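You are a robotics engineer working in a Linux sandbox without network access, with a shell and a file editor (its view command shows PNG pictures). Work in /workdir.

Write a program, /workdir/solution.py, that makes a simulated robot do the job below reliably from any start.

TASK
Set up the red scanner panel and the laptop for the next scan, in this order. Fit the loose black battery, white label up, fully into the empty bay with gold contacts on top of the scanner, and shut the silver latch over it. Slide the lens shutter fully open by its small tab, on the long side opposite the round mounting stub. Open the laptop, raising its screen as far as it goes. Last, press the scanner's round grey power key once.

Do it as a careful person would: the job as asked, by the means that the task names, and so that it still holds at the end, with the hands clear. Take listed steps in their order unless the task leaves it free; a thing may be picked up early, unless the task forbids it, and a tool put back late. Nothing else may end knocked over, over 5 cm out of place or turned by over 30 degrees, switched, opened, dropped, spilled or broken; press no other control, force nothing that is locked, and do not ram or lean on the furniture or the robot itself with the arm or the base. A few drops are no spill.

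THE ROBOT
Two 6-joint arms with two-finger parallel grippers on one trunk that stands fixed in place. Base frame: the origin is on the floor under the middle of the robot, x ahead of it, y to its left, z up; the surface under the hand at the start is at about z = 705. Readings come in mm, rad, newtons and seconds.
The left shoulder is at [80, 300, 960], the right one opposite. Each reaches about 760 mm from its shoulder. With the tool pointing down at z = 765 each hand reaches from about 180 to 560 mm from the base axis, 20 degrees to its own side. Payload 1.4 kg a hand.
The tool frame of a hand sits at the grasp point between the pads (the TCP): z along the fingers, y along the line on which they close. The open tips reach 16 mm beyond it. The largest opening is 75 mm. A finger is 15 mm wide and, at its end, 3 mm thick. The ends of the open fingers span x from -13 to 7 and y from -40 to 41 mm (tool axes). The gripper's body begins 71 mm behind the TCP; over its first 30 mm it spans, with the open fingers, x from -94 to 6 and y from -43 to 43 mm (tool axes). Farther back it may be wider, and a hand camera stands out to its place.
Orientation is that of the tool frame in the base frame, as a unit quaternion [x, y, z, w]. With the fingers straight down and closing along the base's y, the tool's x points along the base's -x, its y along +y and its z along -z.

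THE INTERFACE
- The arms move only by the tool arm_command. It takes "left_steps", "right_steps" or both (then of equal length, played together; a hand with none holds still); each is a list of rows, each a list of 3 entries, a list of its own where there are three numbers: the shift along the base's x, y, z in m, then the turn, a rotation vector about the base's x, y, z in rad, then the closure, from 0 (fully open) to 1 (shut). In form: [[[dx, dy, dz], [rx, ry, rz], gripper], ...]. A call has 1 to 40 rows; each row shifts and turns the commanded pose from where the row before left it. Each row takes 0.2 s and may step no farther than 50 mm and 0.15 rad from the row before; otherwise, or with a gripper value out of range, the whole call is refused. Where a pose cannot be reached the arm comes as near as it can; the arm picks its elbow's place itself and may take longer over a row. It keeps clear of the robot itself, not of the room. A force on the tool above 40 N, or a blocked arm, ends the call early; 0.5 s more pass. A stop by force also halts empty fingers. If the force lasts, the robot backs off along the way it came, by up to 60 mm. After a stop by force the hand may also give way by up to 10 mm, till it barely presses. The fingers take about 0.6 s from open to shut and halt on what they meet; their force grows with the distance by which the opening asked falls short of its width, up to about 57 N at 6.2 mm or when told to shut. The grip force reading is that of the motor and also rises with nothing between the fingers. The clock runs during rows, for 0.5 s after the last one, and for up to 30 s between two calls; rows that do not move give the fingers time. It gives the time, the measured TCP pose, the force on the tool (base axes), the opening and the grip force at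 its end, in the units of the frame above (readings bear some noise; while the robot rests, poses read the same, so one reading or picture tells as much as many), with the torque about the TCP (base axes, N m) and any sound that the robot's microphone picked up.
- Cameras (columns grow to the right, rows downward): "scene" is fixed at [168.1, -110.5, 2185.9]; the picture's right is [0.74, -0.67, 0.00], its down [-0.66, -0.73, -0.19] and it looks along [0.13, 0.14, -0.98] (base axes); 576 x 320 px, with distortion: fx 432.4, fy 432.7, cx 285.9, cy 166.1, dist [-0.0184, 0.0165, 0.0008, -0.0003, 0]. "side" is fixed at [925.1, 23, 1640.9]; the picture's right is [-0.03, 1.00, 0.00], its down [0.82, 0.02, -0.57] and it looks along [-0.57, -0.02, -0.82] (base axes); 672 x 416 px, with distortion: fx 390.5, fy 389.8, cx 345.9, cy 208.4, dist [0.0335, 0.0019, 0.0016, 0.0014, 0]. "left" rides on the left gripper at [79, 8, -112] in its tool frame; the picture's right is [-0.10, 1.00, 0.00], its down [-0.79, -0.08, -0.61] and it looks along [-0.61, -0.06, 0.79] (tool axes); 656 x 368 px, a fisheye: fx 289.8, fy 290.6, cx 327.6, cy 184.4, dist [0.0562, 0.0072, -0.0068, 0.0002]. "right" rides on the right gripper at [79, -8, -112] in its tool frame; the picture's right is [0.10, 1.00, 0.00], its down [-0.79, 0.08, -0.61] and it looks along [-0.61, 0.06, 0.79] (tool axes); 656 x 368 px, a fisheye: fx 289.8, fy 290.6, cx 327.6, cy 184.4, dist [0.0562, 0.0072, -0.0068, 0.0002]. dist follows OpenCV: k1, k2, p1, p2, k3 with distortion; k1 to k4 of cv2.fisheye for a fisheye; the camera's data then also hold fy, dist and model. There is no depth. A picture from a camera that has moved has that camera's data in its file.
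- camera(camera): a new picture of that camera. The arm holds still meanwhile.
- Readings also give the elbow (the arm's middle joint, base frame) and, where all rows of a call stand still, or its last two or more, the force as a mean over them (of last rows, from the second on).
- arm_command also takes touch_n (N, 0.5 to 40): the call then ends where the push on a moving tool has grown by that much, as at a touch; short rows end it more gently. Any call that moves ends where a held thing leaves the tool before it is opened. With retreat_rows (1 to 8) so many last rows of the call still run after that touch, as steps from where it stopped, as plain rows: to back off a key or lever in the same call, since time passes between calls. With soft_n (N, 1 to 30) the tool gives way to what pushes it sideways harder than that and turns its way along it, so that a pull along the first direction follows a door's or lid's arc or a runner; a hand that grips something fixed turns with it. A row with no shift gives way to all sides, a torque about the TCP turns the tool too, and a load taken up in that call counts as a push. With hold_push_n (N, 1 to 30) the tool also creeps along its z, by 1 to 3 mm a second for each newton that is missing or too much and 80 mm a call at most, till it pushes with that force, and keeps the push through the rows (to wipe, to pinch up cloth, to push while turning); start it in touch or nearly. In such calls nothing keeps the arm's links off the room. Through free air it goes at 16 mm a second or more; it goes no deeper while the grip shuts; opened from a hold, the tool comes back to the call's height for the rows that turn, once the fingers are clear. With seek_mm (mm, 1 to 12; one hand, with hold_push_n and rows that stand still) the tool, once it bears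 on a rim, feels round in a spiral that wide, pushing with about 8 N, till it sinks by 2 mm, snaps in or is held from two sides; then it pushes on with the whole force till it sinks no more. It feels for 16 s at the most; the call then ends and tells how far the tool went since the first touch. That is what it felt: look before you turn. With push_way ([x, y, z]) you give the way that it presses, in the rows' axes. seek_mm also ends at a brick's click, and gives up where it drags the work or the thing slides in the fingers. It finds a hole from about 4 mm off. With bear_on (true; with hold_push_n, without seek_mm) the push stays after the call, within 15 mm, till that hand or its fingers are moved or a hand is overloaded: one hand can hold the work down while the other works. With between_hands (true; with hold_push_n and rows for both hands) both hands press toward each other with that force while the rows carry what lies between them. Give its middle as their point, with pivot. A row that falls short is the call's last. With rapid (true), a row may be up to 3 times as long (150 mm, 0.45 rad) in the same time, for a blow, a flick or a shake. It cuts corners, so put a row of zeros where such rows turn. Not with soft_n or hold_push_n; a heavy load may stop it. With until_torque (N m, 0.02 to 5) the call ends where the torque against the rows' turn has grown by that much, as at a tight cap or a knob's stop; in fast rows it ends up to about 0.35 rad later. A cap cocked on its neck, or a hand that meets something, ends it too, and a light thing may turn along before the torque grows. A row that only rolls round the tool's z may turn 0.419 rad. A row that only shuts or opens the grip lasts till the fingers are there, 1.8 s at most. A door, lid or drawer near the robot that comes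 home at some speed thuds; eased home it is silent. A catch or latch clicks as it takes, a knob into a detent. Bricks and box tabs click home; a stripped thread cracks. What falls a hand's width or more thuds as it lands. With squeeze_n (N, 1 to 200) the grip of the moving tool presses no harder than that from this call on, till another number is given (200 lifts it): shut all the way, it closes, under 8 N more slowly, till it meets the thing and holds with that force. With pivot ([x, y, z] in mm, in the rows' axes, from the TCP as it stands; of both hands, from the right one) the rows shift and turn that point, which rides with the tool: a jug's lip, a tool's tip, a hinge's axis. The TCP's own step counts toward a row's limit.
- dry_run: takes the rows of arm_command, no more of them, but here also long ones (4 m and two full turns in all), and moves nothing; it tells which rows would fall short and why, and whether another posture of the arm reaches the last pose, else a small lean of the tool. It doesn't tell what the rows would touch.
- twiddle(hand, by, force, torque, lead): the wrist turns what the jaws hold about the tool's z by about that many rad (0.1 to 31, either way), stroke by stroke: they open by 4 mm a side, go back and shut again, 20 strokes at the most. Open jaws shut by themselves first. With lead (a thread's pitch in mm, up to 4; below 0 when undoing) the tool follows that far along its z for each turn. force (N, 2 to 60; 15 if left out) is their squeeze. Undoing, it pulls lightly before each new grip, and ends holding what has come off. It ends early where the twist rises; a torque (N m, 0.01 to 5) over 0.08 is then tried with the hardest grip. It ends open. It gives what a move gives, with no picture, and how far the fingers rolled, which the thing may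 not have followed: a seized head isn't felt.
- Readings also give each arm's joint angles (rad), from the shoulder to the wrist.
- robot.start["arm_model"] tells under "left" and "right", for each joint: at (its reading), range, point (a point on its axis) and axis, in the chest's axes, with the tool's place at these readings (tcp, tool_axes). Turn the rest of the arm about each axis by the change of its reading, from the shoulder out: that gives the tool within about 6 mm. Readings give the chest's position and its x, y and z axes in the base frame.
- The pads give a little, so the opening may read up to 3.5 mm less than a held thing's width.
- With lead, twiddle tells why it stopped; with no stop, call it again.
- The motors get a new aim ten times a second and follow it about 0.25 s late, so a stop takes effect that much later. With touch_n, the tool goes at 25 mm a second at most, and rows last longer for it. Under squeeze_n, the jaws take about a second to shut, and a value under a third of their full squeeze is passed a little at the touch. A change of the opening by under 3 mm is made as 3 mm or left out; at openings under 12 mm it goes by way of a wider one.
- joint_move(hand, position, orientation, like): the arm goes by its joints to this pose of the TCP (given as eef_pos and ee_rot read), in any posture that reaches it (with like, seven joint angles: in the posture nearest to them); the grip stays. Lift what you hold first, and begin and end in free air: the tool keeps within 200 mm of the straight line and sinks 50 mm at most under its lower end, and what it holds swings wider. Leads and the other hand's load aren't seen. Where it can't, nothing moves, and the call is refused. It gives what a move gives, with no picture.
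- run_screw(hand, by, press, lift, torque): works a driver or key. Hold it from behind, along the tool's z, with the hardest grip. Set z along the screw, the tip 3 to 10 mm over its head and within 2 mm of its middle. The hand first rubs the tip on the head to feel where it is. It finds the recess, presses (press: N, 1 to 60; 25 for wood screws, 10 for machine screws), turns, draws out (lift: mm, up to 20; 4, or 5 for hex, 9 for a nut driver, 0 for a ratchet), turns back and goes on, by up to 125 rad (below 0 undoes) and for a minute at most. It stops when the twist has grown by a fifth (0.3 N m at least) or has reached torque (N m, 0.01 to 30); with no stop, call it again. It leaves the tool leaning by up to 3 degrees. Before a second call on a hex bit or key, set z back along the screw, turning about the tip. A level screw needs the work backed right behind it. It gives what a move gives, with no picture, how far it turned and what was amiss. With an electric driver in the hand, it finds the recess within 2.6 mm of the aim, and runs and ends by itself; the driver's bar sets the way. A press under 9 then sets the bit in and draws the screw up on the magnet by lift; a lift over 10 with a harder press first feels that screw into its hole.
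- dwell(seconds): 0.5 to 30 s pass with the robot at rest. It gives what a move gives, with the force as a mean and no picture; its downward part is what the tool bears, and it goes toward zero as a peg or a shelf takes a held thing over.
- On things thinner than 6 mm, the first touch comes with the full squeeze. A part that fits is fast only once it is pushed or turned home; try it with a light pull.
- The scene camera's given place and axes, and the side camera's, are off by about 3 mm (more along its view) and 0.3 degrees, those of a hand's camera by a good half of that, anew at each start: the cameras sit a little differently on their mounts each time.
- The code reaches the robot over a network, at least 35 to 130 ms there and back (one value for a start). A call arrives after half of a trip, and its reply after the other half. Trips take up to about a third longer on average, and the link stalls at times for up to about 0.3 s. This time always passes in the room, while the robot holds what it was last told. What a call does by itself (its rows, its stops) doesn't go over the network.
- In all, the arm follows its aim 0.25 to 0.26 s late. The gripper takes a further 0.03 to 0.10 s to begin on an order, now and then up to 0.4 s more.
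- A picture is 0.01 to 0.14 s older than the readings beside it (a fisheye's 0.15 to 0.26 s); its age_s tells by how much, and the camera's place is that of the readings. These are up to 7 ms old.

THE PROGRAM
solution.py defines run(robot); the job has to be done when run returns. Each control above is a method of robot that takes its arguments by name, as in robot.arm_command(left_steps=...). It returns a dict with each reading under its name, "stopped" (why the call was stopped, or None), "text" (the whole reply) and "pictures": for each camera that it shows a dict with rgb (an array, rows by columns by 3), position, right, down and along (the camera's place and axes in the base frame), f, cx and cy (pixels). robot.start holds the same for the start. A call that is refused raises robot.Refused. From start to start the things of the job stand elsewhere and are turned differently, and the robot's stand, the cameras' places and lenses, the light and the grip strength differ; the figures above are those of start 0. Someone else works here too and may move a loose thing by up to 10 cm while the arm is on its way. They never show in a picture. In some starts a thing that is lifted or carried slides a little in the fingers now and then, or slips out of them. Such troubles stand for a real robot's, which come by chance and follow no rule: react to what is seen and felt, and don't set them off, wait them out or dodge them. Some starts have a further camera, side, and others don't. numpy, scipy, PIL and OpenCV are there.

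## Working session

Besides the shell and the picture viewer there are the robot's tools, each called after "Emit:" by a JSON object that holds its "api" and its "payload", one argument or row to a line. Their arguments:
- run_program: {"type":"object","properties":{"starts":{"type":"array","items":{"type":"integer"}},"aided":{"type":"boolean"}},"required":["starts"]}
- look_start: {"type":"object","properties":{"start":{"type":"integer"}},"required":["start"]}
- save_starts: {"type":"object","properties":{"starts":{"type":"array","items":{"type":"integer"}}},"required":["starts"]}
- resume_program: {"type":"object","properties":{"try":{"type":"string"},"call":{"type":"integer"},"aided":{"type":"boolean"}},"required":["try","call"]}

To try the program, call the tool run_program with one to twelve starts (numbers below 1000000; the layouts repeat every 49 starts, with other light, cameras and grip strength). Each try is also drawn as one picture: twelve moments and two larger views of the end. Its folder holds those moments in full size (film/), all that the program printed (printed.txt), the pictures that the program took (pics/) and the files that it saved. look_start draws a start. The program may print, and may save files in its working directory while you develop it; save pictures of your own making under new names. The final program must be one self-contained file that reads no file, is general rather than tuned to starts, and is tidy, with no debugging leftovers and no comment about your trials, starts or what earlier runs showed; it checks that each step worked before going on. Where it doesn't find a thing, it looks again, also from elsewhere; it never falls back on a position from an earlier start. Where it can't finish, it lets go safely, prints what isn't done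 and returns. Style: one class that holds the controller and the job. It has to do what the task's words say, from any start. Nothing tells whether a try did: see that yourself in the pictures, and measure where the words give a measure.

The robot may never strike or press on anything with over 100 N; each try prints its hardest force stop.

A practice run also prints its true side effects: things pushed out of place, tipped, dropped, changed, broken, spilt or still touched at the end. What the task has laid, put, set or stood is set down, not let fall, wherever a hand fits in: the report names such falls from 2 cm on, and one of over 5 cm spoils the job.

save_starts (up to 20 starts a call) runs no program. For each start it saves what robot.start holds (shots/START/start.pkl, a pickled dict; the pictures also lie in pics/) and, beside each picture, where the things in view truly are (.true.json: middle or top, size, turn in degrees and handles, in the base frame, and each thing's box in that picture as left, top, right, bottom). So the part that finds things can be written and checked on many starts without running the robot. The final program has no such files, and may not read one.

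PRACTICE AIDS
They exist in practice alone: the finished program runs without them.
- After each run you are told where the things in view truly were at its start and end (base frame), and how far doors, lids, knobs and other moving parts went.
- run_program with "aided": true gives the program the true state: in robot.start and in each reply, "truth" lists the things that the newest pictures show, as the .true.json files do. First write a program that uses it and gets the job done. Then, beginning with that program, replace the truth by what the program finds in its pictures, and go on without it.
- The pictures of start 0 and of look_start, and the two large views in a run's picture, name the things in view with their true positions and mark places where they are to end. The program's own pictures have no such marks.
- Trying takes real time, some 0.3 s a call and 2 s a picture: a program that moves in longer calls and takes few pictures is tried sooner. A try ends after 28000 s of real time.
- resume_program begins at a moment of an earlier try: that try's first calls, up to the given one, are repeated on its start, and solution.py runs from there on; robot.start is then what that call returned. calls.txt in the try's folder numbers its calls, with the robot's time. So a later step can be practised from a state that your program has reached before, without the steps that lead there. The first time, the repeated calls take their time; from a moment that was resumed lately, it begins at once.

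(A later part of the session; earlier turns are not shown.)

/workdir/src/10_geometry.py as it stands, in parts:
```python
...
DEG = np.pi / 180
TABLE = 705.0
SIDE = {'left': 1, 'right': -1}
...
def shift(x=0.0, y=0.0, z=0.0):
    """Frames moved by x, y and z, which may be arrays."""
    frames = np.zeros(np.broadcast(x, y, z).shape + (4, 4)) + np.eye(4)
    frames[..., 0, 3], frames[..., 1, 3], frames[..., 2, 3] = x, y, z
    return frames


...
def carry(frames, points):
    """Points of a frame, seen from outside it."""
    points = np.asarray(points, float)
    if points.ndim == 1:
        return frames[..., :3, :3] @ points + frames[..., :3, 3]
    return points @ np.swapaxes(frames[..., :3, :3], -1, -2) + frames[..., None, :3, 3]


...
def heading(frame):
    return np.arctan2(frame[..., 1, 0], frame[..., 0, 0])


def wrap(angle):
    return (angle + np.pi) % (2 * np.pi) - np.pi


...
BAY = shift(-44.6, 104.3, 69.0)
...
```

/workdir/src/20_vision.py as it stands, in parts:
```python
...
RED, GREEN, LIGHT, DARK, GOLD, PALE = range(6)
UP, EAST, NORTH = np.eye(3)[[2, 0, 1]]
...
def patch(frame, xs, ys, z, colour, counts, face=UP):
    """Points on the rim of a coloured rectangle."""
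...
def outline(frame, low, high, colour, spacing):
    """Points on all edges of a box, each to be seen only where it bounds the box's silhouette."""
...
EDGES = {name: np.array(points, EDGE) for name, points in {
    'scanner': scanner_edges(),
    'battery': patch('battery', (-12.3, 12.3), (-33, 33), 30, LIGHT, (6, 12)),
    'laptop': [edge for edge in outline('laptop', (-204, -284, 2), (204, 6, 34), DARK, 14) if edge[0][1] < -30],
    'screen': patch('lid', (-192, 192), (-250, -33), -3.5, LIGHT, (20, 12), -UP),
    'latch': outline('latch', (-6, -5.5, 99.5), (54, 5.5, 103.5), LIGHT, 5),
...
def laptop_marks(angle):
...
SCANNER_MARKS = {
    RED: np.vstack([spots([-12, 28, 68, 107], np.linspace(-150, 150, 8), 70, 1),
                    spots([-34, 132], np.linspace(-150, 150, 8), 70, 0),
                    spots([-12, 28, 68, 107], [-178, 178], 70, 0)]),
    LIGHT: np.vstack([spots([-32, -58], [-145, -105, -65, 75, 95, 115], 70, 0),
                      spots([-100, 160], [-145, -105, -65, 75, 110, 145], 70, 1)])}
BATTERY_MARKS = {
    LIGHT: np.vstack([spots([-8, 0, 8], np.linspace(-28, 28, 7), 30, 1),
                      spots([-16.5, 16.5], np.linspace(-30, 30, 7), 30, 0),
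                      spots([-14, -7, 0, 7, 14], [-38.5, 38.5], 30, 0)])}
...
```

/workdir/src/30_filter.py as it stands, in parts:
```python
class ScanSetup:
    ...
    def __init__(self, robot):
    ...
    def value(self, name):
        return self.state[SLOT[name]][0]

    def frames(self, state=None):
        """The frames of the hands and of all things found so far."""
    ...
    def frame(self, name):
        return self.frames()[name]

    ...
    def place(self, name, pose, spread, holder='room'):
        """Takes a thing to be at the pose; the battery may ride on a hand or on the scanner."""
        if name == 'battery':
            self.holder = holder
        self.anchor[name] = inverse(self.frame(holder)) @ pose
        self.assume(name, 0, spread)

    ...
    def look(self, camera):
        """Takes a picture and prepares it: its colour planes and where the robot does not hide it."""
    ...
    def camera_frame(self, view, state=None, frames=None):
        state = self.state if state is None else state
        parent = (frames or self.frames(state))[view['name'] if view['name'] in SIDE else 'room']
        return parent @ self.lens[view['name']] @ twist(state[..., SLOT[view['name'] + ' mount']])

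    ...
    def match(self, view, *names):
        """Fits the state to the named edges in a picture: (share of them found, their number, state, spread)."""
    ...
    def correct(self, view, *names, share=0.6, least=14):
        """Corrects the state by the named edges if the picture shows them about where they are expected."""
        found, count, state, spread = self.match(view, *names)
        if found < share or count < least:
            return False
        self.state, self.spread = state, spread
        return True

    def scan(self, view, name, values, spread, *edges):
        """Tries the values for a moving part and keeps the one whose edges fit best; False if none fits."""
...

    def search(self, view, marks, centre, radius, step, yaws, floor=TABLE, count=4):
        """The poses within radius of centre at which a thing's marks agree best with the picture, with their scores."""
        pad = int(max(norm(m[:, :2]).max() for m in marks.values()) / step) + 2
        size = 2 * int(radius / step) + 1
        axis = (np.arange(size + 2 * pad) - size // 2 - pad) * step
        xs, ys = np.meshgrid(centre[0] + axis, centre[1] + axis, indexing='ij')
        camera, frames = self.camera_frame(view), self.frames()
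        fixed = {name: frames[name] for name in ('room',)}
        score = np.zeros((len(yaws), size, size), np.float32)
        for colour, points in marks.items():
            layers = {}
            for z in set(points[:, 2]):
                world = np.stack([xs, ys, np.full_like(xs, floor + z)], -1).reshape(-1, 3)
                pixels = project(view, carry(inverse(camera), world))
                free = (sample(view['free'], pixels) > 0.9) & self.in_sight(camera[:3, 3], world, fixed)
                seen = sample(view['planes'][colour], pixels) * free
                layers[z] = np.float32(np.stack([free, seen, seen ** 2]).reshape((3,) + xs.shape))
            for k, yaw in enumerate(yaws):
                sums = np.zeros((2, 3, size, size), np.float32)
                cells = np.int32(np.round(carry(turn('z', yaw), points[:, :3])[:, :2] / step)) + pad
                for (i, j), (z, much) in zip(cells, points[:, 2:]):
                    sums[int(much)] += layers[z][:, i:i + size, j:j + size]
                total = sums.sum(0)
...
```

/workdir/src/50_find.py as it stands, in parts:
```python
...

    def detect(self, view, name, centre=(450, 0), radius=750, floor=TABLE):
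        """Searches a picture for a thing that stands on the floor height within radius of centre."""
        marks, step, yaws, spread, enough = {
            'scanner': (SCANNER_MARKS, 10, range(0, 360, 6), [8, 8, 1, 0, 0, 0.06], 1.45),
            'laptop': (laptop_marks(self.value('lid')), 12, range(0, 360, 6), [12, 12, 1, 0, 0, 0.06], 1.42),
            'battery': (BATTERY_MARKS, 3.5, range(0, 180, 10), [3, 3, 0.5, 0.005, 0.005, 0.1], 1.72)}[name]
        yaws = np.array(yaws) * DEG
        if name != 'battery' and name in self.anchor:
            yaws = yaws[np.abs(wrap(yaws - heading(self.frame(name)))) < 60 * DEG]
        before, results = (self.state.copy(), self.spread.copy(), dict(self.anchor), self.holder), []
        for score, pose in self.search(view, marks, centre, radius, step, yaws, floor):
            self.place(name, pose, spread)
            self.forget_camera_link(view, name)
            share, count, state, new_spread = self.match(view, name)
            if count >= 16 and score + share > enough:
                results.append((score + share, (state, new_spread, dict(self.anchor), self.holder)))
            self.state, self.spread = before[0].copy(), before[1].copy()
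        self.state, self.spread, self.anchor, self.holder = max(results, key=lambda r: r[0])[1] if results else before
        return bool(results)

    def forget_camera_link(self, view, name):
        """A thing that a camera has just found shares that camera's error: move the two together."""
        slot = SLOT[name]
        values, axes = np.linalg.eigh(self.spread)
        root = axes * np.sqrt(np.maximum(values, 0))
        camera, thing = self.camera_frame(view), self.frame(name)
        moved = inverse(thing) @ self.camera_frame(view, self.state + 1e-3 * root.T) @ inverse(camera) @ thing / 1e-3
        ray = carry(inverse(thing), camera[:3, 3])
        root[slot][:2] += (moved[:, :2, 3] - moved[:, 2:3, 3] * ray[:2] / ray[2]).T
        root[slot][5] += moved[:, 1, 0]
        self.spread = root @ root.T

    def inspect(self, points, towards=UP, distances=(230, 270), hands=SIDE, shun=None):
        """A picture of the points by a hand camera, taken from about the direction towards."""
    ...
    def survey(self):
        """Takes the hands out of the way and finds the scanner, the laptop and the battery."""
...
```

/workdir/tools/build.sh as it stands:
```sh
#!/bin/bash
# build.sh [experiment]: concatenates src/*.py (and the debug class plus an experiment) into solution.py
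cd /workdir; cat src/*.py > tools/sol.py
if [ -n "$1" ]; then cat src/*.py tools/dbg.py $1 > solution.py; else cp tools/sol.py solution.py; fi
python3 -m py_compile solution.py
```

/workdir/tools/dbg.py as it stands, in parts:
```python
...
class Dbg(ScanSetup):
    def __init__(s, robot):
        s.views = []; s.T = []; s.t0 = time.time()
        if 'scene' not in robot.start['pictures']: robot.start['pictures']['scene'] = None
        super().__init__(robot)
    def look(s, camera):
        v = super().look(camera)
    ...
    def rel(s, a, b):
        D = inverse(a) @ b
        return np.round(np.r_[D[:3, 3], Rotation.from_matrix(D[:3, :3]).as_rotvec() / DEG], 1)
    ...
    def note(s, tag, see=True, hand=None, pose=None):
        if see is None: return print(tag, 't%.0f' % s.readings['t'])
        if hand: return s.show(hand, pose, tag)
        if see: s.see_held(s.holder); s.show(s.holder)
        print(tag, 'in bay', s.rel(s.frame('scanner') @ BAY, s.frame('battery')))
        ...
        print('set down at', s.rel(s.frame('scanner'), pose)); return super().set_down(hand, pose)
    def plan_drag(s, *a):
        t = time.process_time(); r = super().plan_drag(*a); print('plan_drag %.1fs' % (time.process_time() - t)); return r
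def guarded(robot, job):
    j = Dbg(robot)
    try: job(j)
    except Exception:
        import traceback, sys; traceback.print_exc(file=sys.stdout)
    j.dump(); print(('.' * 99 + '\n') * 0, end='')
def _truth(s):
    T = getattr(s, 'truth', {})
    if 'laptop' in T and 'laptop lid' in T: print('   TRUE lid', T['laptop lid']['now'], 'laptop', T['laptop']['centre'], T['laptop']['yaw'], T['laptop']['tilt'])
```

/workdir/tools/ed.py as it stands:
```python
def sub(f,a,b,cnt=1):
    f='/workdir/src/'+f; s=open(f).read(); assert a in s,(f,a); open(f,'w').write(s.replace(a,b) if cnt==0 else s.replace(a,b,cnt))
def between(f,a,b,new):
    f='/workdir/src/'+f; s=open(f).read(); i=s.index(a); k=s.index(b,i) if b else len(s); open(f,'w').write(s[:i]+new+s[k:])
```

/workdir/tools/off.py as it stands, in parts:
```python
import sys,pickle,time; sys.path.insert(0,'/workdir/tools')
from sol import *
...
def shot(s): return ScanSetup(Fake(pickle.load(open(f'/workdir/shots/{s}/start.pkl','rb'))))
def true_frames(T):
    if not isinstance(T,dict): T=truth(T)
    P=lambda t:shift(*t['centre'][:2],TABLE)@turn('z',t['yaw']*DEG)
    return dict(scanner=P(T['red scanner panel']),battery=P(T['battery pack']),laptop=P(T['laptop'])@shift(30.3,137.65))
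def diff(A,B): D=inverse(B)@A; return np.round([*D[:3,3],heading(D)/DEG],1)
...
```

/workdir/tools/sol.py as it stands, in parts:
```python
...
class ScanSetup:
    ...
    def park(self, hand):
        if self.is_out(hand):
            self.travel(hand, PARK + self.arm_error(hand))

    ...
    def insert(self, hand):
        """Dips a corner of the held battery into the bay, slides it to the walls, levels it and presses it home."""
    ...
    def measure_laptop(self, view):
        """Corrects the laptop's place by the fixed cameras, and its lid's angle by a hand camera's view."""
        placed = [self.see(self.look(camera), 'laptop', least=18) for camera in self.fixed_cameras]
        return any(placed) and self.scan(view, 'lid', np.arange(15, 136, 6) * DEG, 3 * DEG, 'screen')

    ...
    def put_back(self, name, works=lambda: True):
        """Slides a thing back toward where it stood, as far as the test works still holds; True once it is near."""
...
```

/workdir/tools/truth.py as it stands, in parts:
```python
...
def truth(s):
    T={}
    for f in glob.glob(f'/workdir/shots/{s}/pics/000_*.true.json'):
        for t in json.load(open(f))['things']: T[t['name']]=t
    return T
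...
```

```bash
cd /workdir; python3 - <<'E'
import sys; sys.path.insert(0,'/workdir/tools')
from ed import *
sub('20_vision.py',"    'screen': patch(","    'lid': outline('lid', (-204, -270, -3.5), (204, -7, 8.5), DARK, 20),\n    'screen': patch(")
sub('50_find.py',"self.match(view, name)","self.match(view, name, *['lid'] * (name == 'laptop' and self.value('lid') < 60 * DEG))")
E
tools/build.sh; sed -i "s/\*\['lid'\] \* (name == 'laptop' and self.value('lid') < 60 \* DEG))/*['lid'] * bool(name == 'laptop' and self.value('lid') < 60 * DEG))/" src/50_find.py; tools/build.sh; tools/py <<'E'
for s in range(0,60):
    j=shot(s); F=true_frames(s); o=''
    for c in j.fixed_cameras:
        v=j.look(c)
        for n in ('scanner','laptop'):
            ok=j.correct(v,n) if n in j.anchor else j.detect(v,n)
        o+=' %s %s %.2f %d %s'%(c,ok,*j.match(v,'laptop')[:2],diff(j.frame('laptop'),F['laptop'])) if 'laptop' in j.anchor else ' %s NONE'%c
    if 'laptop' not in j.anchor or np.abs(diff(j.frame('laptop'),F['laptop'])).max()>9:
        print(s,o)
        v=j.look('scene'); print('    ',[(round(a,2),diff(b,F['laptop']).tolist()) for a,b in j.search(v,laptop_marks(30*DEG),(450,0),750,12,np.arange(0,360,6)*DEG)])
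E
```

```text
0  scene True 0.88 30 [-6.3 20.4 -0.2  0. ] side False 0.00 0 [-1.1 12.4 -0.3 -0.2]
     [(0.87, [-10.8, 5.5, 0.0, 3.0]), (0.75, [-13.2, -270.7, 0.0, 177.0]), (0.74, [-132.9, -949.4, 0.0, 177.0]), (0.7, [-13.1, -955.7, 0.0, 177.0])]
1  scene True 0.88 38 [ 1.4 25.9 -0.  -0.3] side False 0.10 3 [ 1.3 16.3 -0.2 -0.3]
     [(0.83, [13.8, 16.3, 0.0, -3.0]), (0.73, [-12.6, -258.7, 0.0, 177.0]), (0.68, [-95.9, -14.0, 0.0, 27.0]), (0.67, [-24.4, -943.1, 0.0, 177.0])]
3  scene True 0.94 44 [ 2.1 19.   0.  -0.3] side False 0.00 0 [ 2.4 13.  -0.1 -0.3]
     [(0.89, [9.9, 7.5, 0.0, 0.0]), (0.75, [-4.3, -263.6, 0.0, -180.0]), (0.64, [-59.7, -22.8, 0.0, 24.0]), (0.6, [225.0, -751.5, 0.0, -138.0])]
4  scene True 0.97 30 [-0.1 21.8 -0.  -0.2] side False 0.00 0 [ 2.6 13.4 -0.2 -0.3]
     [(0.86, [-8.7, 7.4, 0.0, 3.0]), (0.81, [27.5, -907.7, 0.0, 177.0]), (0.77, [-80.4, -902.1, 0.0, 177.0]), (0.76, [-22.5, -256.2, 0.0, 171.0])]
5  scene True 0.97 34 [ 6.2  9.8  0.6 -0.2] side False 0.00 0 [ 3.5  9.2  0.5 -0.3]
     [(0.88, [13.9, 18.2, 0.0, -3.0]), (0.77, [-50.4, -62.5, 0.0, 87.0]), (0.74, [-59.9, -13.9, 0.0, 21.0]), (0.73, [10.8, -270.0, 0.0, -177.0])]
6  scene True 0.97 29 [-0.3 15.4  0.1 -0.2] side False 0.00 0 [-0.7 12.5  0.1 -0.1]
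     [(0.82, [-0.8, 5.0, 0.0, 3.0]), (0.76, [-75.2, -39.2, 0.0, 33.0]), (0.72, [-3.7, -968.2, 0.0, 171.0]), (0.71, [-78.3, -99.1, 0.0, 93.0])]
7  scene True 0.98 53 [-1.6 20.9 -0.3 -0.5] side False 0.00 0 [-3.3 14.6 -0.4 -0.4]
     [(0.9, [13.3, 6.3, 0.0, -3.0]), (0.78, [-12.5, -256.7, 0.0, 177.0]), (0.78, [-11.1, -917.7, 0.0, -177.0]), (0.74, [-80.5, -637.7, 0.0, -3.0])]
10  scene True 0.94 33 [ 5.6 12.8  0.1 -0.3] side True 1.00 23 [-1.4  9.3  0.4 -0.1]
     [(0.91, [-34.1, 18.8, 0.0, 9.0]), (0.81, [22.7, -272.6, 0.0, -171.0]), (0.76, [-62.5, -63.9, 0.0, 87.0]), (0.71, [22.2, -969.5, 0.0, 171.0])]
12  scene True 1.00 21 [-4.7 13.6 -0.4 -0.5] side True 1.00 20 [-5.1 10.9 -0.2 -0.5]
     [(0.85, [3.2, 4.8, 0.0, -3.0]), (0.74, [0.7, -271.5, 0.0, 177.0]), (0.69, [-68.1, 20.5, 0.0, 9.0]), (0.67, [78.4, -852.3, 0.0, 117.0])]
13  scene True 0.89 39 [-3.6 13.4  0.3 -0.4] side False 0.00 0 [-4.  10.   0.3 -0.4]
     [(0.87, [-22.8, 6.2, 0.0, 3.0]), (0.77, [10.3, -968.9, 0.0, 177.0]), (0.73, [1.4, -680.1, 0.0, -3.0]), (0.72, [-1.3, -271.4, 0.0, -177.0])]
14  scene True 0.94 45 [-16.1   2.9  -0.3  -0.2] side True 0.96 49 [-9.1  3.  -0.1 -0.2]
     [(0.8, [-9.3, -7.0, 0.0, 0.0]), (0.73, [10.4, -280.0, 0.0, 180.0]), (0.72, [-37.6, -872.2, 0.0, 84.0]), (0.69, [232.6, -903.4, 0.0, -108.0])]
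15  scene True 0.91 32 [-1.5 14.3 -0.  -0.3] side True 1.00 15 [ 0.4 12.9 -0.1 -0.3]
     [(0.85, [1.8, 16.9, 0.0, -3.0]), (0.72, [-13.2, -270.7, 0.0, 177.0]), (0.68, [-71.3, -3.3, 0.0, 21.0]), (0.65, [-75.7, -87.2, 0.0, 69.0])]
16  scene True 0.88 35 [-2.6 17.4 -0.  -0.3] side False 0.00 0 [-1.7 11.2 -0.1 -0.2]
     [(0.84, [-10.2, 17.5, 0.0, 3.0]), (0.75, [-13.2, -270.7, 0.0, 177.0]), (0.73, [34.8, -958.2, 0.0, 177.0]), (0.68, [-37.1, -954.4, 0.0, 177.0])]
17  scene True 0.90 44 [ 3.4 24.   0.  -0.4] side True 0.95 58 [-0.3 18.   0.4 -0.5]
     [(0.87, [-13.5, 29.7, 0.0, 3.0]), (0.73, [-4.6, -259.2, 0.0, 177.0]), (0.69, [53.4, -69.9, 0.0, -69.0]), (0.67, [54.6, -46.0, 0.0, -27.0])]
18  scene True 0.91 43 [-3.2 15.  -0.2  0.1] side True 0.92 57 [-3.1 10.2 -0.1 -0.1]
     [(0.88, [-30.1, 18.6, 0.0, 9.0]), (0.79, [-9.2, -270.9, 0.0, 177.0]), (0.75, [-583.2, -445.1, 0.0, 87.0]), (0.73, [41.1, 2.8, 0.0, -15.0])]
19  scene True 0.76 19 [ 3.6 24.1 -0.3 -0.4] side False 0.60 9 [ 2.  18.5 -0.4 -0.3]
     [(0.84, [0.5, 17.9, 0.0, 0.0]), (0.74, [3.2, -254.1, 0.0, 180.0]), (0.7, [-102.0, -155.1, 0.0, 72.0]), (0.69, [-175.9, -916.0, 0.0, 132.0])]
20  scene True 0.95 40 [-1.  17.6  0.1 -0. ] side True 0.90 38 [ 2.8 14.4  0.  -0.1]
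     [(0.82, [1.8, 16.9, 0.0, 3.0]), (0.68, [23.5, -945.6, 0.0, 177.0]), (0.66, [-0.6, -259.4, 0.0, 177.0]), (0.66, [464.3, -560.1, 0.0, -129.0])]
21  scene True 0.92 48 [ 1.7 19.5 -0.1 -0.4] side False 0.00 0 [ 1.7 10.5 -0.2 -0.4]
     [(0.87, [-22.1, 18.1, 0.0, 9.0]), (0.75, [-1.3, -271.4, 0.0, 177.0]), (0.66, [50.6, -886.9, 0.0, -93.0]), (0.64, [-95.3, -2.1, 0.0, 15.0])]
23  scene True 0.95 52 [-1.1 22.   0.1 -0.3] side False 1.00 11 [-0.2 16.2 -0.  -0.1]
     [(0.88, [1.8, 16.9, 0.0, 3.0]), (0.79, [-25.7, -967.0, 0.0, -177.0]), (0.75, [-13.2, -270.7, 0.0, 177.0]), (0.71, [13.3, -680.7, 0.0, 3.0])]
27  scene True 0.90 44 [-2.8 17.8 -0.2 -0.5] side True 0.95 21 [-4.9 11.6 -0.1 -0.4]
     [(0.86, [-6.8, 5.3, 0.0, 3.0]), (0.77, [-582.5, -433.2, 0.0, 87.0]), (0.75, [-9.2, -270.9, 0.0, -177.0]), (0.71, [-481.0, -330.3, 0.0, 9.0])]
28  scene True 1.00 35 [-0.1 16.3 -0.  -0.3] side False 0.00 0 [-1.1 11.8  0.  -0.3]
     [(0.94, [-0.2, 17.0, 0.0, 3.0]), (0.81, [20.7, -272.5, 0.0, -171.0]), (0.76, [-16.3, -979.5, 0.0, -177.0]), (0.76, [-72.1, 20.8, 0.0, 21.0])]
30  scene NONE side NONE
     [(0.81, [7.7, -7.9, 0.0, 0.0]), (0.75, [-80.6, -71.3, 0.0, 60.0]), (0.74, [69.2, 31.3, 0.0, -12.0]), (0.69, [2.4, -271.1, 0.0, 180.0])]
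31  scene True 0.88 38 [-3.7 22.5 -0.3 -0.1] side False 0.67 12 [-2.5 13.7 -0.5 -0.3]
     [(0.87, [-10.8, 5.5, 0.0, 3.0]), (0.74, [-12.6, -258.7, 0.0, 177.0]), (0.73, [-24.4, -943.1, 0.0, 177.0]), (0.69, [14.0, -668.7, 0.0, 3.0])]
32  scene True 0.86 32 [ 4.  27.   0.2 -0.2] side True 0.93 37 [ 0.4 16.9  0.3 -0.3]
     [(0.89, [-9.1, 10.6, 0.0, 0.0]), (0.76, [-23.3, -260.5, 0.0, 174.0]), (0.68, [-108.1, -94.6, 0.0, 60.0]), (0.68, [67.8, -630.7, 0.0, 126.0])]
33  scene True 0.83 24 [-4.9 19.  -0.1 -0.1] side False 0.88 7 [-4.6 14.1 -0.1 -0.1]
     [(0.85, [-8.4, 9.9, 0.0, 0.0]), (0.75, [-121.5, -850.9, 0.0, 78.0]), (0.74, [-13.7, -253.2, 0.0, 180.0]), (0.73, [-125.9, -935.6, 0.0, 156.0])]
35  scene True 0.88 38 [-6.3 18.1 -0.3 -0. ] side False 0.00 0 [-1.9 12.4 -0.4 -0.1]
     [(0.86, [-10.8, 5.5, 0.0, 3.0]), (0.78, [-13.1, -955.7, 0.0, 177.0]), (0.78, [-130.5, -673.1, 0.0, 3.0]), (0.77, [-132.9, -949.4, 0.0, 177.0])]
36  scene True 0.88 45 [-0.1 24.6  0.1 -0.7] side True 0.95 53 [ 0.2 14.8  0.6 -0.7]
     [(0.82, [-26.8, 6.4, 0.0, 3.0]), (0.68, [140.5, -699.4, 0.0, -147.0]), (0.67, [-160.5, -22.7, 0.0, 9.0]), (0.67, [-15.3, -462.9, 0.0, 33.0])]
37  scene True 0.89 31 [ 3.1 23.4  0.2 -0.7] side True 1.00 19 [-0.6 14.2 -0.3 -0.4]
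     [(0.84, [-20.1, 18.0, 0.0, 3.0]), (0.74, [-22.6, -258.2, 0.0, 177.0]), (0.72, [108.7, -962.1, 0.0, 177.0]), (0.71, [123.8, -674.5, 0.0, -3.0])]
38  scene True 0.94 48 [-1.1 16.7 -0.1 -0.4] side False 0.83 10 [-0.9 13.6 -0.2 -0.3]
     [(0.86, [-10.8, 5.5, 0.0, 3.0]), (0.83, [-13.7, -967.7, 0.0, 177.0]), (0.77, [-121.6, -962.0, 0.0, 177.0]), (0.76, [-25.2, -270.1, 0.0, 177.0])]
39  scene True 0.56 9 [-5.6 19.8 -0.1 -0.5] side False 1.00 10 [-4.1 12.9 -0.2 -0.7]
     [(0.81, [-8.4, 9.9, 0.0, 0.0]), (0.72, [-22.6, -261.3, 0.0, 174.0]), (0.71, [-124.3, -94.5, 0.0, 54.0]), (0.67, [56.7, -44.5, 0.0, -24.0])]
40  scene True 1.00 32 [-4.6 19.9  0.1 -0.3] side False 0.00 0 [-2.5 14.1  0.  -0.5]
     [(0.86, [1.8, 16.9, 0.0, -3.0]), (0.77, [70.2, -972.1, 0.0, 177.0]), (0.75, [-70.7, 8.7, 0.0, 15.0]), (0.75, [-24.6, -258.1, 0.0, 177.0])]
41  scene True 0.89 34 [ 0.4 13.7 -0.1 -0.2] side False 0.00 0 [-0.1 10.4 -0.2 -0.2]
     [(0.85, [1.3, 6.9, 0.0, 3.0]), (0.76, [-91.9, -625.1, 0.0, -3.0]), (0.73, [10.8, -270.0, 0.0, -171.0]), (0.71, [-163.8, -621.3, 0.0, -3.0])]
46  scene True 0.98 40 [-1.8 17.2 -0.3  0.4] side False 0.00 0 [ 0.9  9.7 -0.4  0.2]
     [(0.81, [1.2, 4.9, 0.0, 3.0]), (0.7, [-71.3, -3.3, 0.0, 21.0]), (0.68, [-13.2, -270.7, 0.0, 177.0]), (0.67, [836.5, -1024.2, 0.0, -177.0])]
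47  scene True 0.95 40 [ 4.7 17.1  0.  -0.5] side True 1.00 16 [ 3.  11.6  0.  -0.6]
     [(0.87, [-6.2, 17.3, 0.0, -3.0]), (0.68, [-9.9, -282.9, 0.0, -177.0]), (0.67, [-576.2, -313.3, 0.0, 93.0]), (0.64, [-17.5, -198.4, 0.0, 177.0])]
48  scene True 0.89 39 [-2.2 20.7 -0.1 -0.2] side True 0.98 53 [-8.  14.6  0.1 -0.3]
     [(0.85, [-10.8, 5.5, 0.0, 3.0]), (0.74, [-1.1, -956.3, 0.0, 177.0]), (0.74, [-13.2, -270.7, 0.0, 177.0]), (0.69, [-109.0, -950.6, 0.0, 177.0])]
51  scene True 0.95 36 [-0.6 21.2 -0.2  0.1] side False 0.00 0 [ 0.6 10.3 -0.3 -0. ]
     [(0.84, [-8.8, 5.4, 0.0, 3.0]), (0.74, [24.9, -957.7, 0.0, 177.0]), (0.74, [441.7, -570.9, 0.0, -93.0]), (0.74, [166.7, -544.5, 0.0, 81.0])]
54  scene True 0.93 42 [ 0.5 19.8 -0.2 -0.3] side False 0.00 0 [-1.5 15.4 -0.3 -0.2]
     [(0.88, [-10.7, 7.5, 0.0, 3.0]), (0.76, [-25.1, -268.1, 0.0, 177.0]), (0.74, [-10.5, -905.7, 0.0, -177.0]), (0.74, [-79.9, -625.7, 0.0, -3.0])]
55  scene True 0.98 41 [-0.4 19.6  0.3 -0.4] side True 0.69 35 [ 4.9 16.1  0.2 -0.3]
     [(0.92, [-24.1, 18.2, 0.0, 9.0]), (0.78, [20.7, -272.5, 0.0, -177.0]), (0.74, [-68.2, -135.7, 0.0, 117.0]), (0.74, [59.1, 1.9, 0.0, -15.0])]
56  scene True 0.97 31 [-4.6 13.3 -0.2 -0.1] side False 0.00 0 [-3.6 10.4 -0.3 -0.1]
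     [(0.85, [-10.7, 7.5, 0.0, 3.0]), (0.79, [13.5, -907.0, 0.0, 177.0]), (0.75, [-13.1, -268.7, 0.0, 177.0]), (0.73, [-151.8, -622.0, 0.0, -3.0])]
57  scene True 0.94 33 [ 5.9 20.   0.2 -0.5] side True 0.86 50 [ 4.7 12.5  0.8 -0.7]
     [(0.82, [9.2, 4.5, 0.0, -3.0]), (0.74, [-545.1, -483.2, 0.0, 87.0]), (0.68, [-574.1, -577.8, 0.0, 81.0]), (0.66, [-565.3, -410.0, 0.0, 81.0])]
58  scene True 0.85 34 [-1.5 20.2 -0.2 -0.2] side False 0.00 0 [-1.4 16.5 -0.2 -0.2]
     [(0.86, [1.8, 16.9, 0.0, -3.0]), (0.75, [34.8, -958.2, 0.0, 177.0]), (0.73, [-12.6, -258.7, 0.0, 177.0]), (0.7, [61.3, -683.2, 0.0, -3.0])]
59  scene True 0.00 0 [-2.4 14.3 -0.3 -0.4] side False 0.00 0 [-1.8 11.9 -0.3 -0.2]
     [(0.9, [-10.2, 17.5, 0.0, 3.0]), (0.78, [-37.8, -281.5, 0.0, 177.0]), (0.78, [-82.7, 9.3, 0.0, 9.0]), (0.76, [-26.3, -979.0, 0.0, 177.0])]
```

```bash
cd /workdir; python3 - <<'E'
import sys; sys.path.insert(0,'/workdir/tools')
from ed import *
sub('20_vision.py',"    'lid': outline('lid', (-204, -270, -3.5), (204, -7, 8.5), DARK, 20),\n","")
between('50_find.py','    def detect(','    def forget_camera_link','''    def detect(self, view, name, centre=(450, 0), radius=750, floor=TABLE):
        """Searches a picture for a thing that stands on the floor height within radius of centre."""
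        marks, step, yaws, spread, count, enough = {
            'scanner': (SCANNER_MARKS, 10, range(0, 360, 6), [8, 8, 1, 0, 0, 0.06], 4, 1.45),
            'laptop': (laptop_marks(self.value('lid')), 12, range(0, 360, 6), [15, 15, 1, 0, 0, 0.08], 1, 1.4),
            'battery': (BATTERY_MARKS, 3.5, range(0, 180, 10), [3, 3, 0.5, 0.005, 0.005, 0.1], 4, 1.72)}[name]
        yaws = np.array(yaws) * DEG
        if name != 'battery' and name in self.anchor:
            yaws = yaws[np.abs(wrap(yaws - heading(self.frame(name)))) < 60 * DEG]
        before, results = (self.state.copy(), self.spread.copy(), dict(self.anchor), self.holder), []
        for score, pose in self.search(view, marks, centre, radius, step, yaws, floor, count):
            self.place(name, pose, spread)
            self.forget_camera_link(view, name)
            share, found, state, new_spread = self.match(view, name)
            if found >= 16 and score + share > enough:
                results.append((score + share, (state, new_spread, dict(self.anchor), self.holder)))
            self.state, self.spread = before[0].copy(), before[1].copy()
        self.state, self.spread, self.anchor, self.holder = max(results, key=lambda r: r[0])[1] if results else before
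        return bool(results)

''')
sub('30_filter.py',"yaws, floor=TABLE, count=4):","yaws, floor, count):")
sub('30_filter.py',"""        camera, frames = self.camera_frame(view), self.frames()
        fixed = {name: frames[name] for name in ('room',)}
""","""        camera = self.camera_frame(view)
""")
sub('30_filter.py',"world, fixed)","world, {'room': np.eye(4)})")
s=open('/workdir/tools/dbg.py').read()
s=s[:s.index('def _truth')]
s=s.replace("""        super().__init__(robot)
""","""        s.truth = {}
        class Tap:
            def __getattr__(_, k): return getattr(robot, k)
            def camera(_, **kw):
                r = robot.camera(**kw)
                s.truth.update({t['name']: t for t in r.get('truth') or []}); return r
        super().__init__(Tap())
""")
s=s.replace("""    def plan_drag(s""","""    def scan(s, view, name, *a):
        ok = super().scan(view, name, *a); m = s.match(view, *a[2:]); T = s.truth
        print('  scan', name, ok, '%.2f %d' % m[:2], 'value %.1f' % (s.value(name) / (1 if name == 'shutter' else DEG)))
        if name == 'lid': print('       laptop', s.rel(np.eye(4), s.frame('laptop') @ shift(-30.3, -137.65))[[0, 1, 5]], *(('TRUE', T['laptop lid']['now'], T['laptop']['centre'][:2], T['laptop']['yaw'], T['laptop']['tilt']) if 'laptop lid' in T else ()))
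        return ok
    def detect(s, view, name, *a):
        ok = super().detect(view, name, *a)
        if name != 'battery' or not ok: print('  detect', view['name'], name, ok)
        return ok
    def plan_drag(s""")
s=s.replace("print(tag, 't%.0f'","print(tag, 't%.0f'")
open('/workdir/tools/dbg.py','w').write(s)
E
cat > exp/e11.py <<'E'
def run(robot): guarded(robot, job)
def job(j):
    j.survey(); j.place('battery', j.frame('scanner')@BAY, [1]*6, 'scanner') if False else None
    for step in (j.open_laptop, lambda: j.put_back('laptop')):
        print('STEP', step.__name__, j.readings['t'])
        print('->', step())
    eye=None
    for d,way in (((420,),[0,-1,0.3]),((500,),[-0.6,-1,0.5]),((400,),[0.5,-1,0.8])):
        v=j.inspect(carry(j.frame('lid'), EDGES['screen']['point'][::4]-2*UP), j.frame('laptop')[:3,:3]@way, d); j.measure_laptop(v)
    for h in SIDE: j.park(h)
    for c in j.fixed_cameras: j.look(c)
    print('\n'*2500)
E
tools/build.sh exp/e11.py
```

```text
(no output)
```

Emit:
{"api": "run_program", "payload": {
  "starts": [0],
  "aided": true
}}

```text
start 0: the program ran to its end; ended at 334 s after 226 calls; force stops 4, the hardest at 40 N; side effects: laptop was pushed out of place; picture: runs/016_start0/film.png
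truly, at the start (base frame, mm): red scanner panel middle [337.0, -48.0, 755.0], turned -78.0 degrees; battery latch middle [386.0, -25.0, 811.0], turned to 90.0 degrees (shut 0.0, open 90.0); lens shutter middle [350.0, -174.0, 742.0], slid to 0.0 (shut 0.0, open 34.0); laptop lid middle [737.0, 140.0, 815.0], turned to 30.0 degrees (shut 0.0, open 110.0); scanner power key middle [209.0, -35.0, 775.0], slid to -0.0 (shut 0.0, open 2.0); battery pack middle [300.0, 200.0, 720.0], turned -90.0 degrees; scanner scan key middle [248.0, -27.0, 775.0], slid to -0.0 (shut 0.0, open 2.0); laptop space key middle [698.0, 196.0, 738.0], slid to -0.0 (shut 0.0, open 2.0); laptop middle [714.0, 168.0, 725.0], turned -87.0 degrees; laptop escape key middle [788.0, 316.0, 738.0], slid to -0.0 (shut 0.0, open 2.0); laptop cord middle [616.0, 431.0, 540.0]; laptop enter key middle [742.0, 60.0, 738.0], slid to -0.0 (shut 0.0, open 2.0)
truly, at the end (base frame, mm): red scanner panel middle [337.0, -48.0, 755.0], turned -78.0 degrees; battery latch middle [386.0, -25.0, 811.0], turned to 90.0 degrees (shut 0.0, open 90.0); lens shutter middle [350.0, -174.0, 742.0], slid to 0.0 (shut 0.0, open 34.0); laptop lid middle [701.0, 124.0, 826.0], turned to 35.9 degrees (shut 0.0, open 110.0); scanner power key middle [209.0, -35.0, 775.0], slid to -0.0 (shut 0.0, open 2.0); battery pack middle [300.0, 200.0, 720.0], turned -90.0 degrees
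truly, parts that move: battery latch turns from 0 (shut) to 90 (open) degrees: 90 at the start, 90 to 90 on the way, 90 at the end; lens shutter slides from 0 (shut) to 34 (open) mm: 0 at the start, 0 to 0 on the way, 0 at the end; laptop lid turns from 0 (shut) to 110 (open) degrees: 30 at the start, 27.3 to 37.5 on the way, 35.9 at the end; scanner power key slides from 0 (shut) to 2 (open) mm: -0 at the start, -0 to -0 on the way, -0 at the end; scanner scan key slides from 0 (shut) to 2 (open) mm: -0 at the start, -0 to -0 on the way, -0 at the end; laptop space key slides from 0 (shut) to 2 (open) mm: -0 at the start, -0 to -0 on the way, -0 at the end; laptop escape key slides from 0 (shut) to 2 (open) mm: -0 at the start, -0 to -0 on the way, -0 at the end; laptop enter key slides from 0 (shut) to 2 (open) mm: -0 at the start, -0 to -0 on the way, -0 at the end
```

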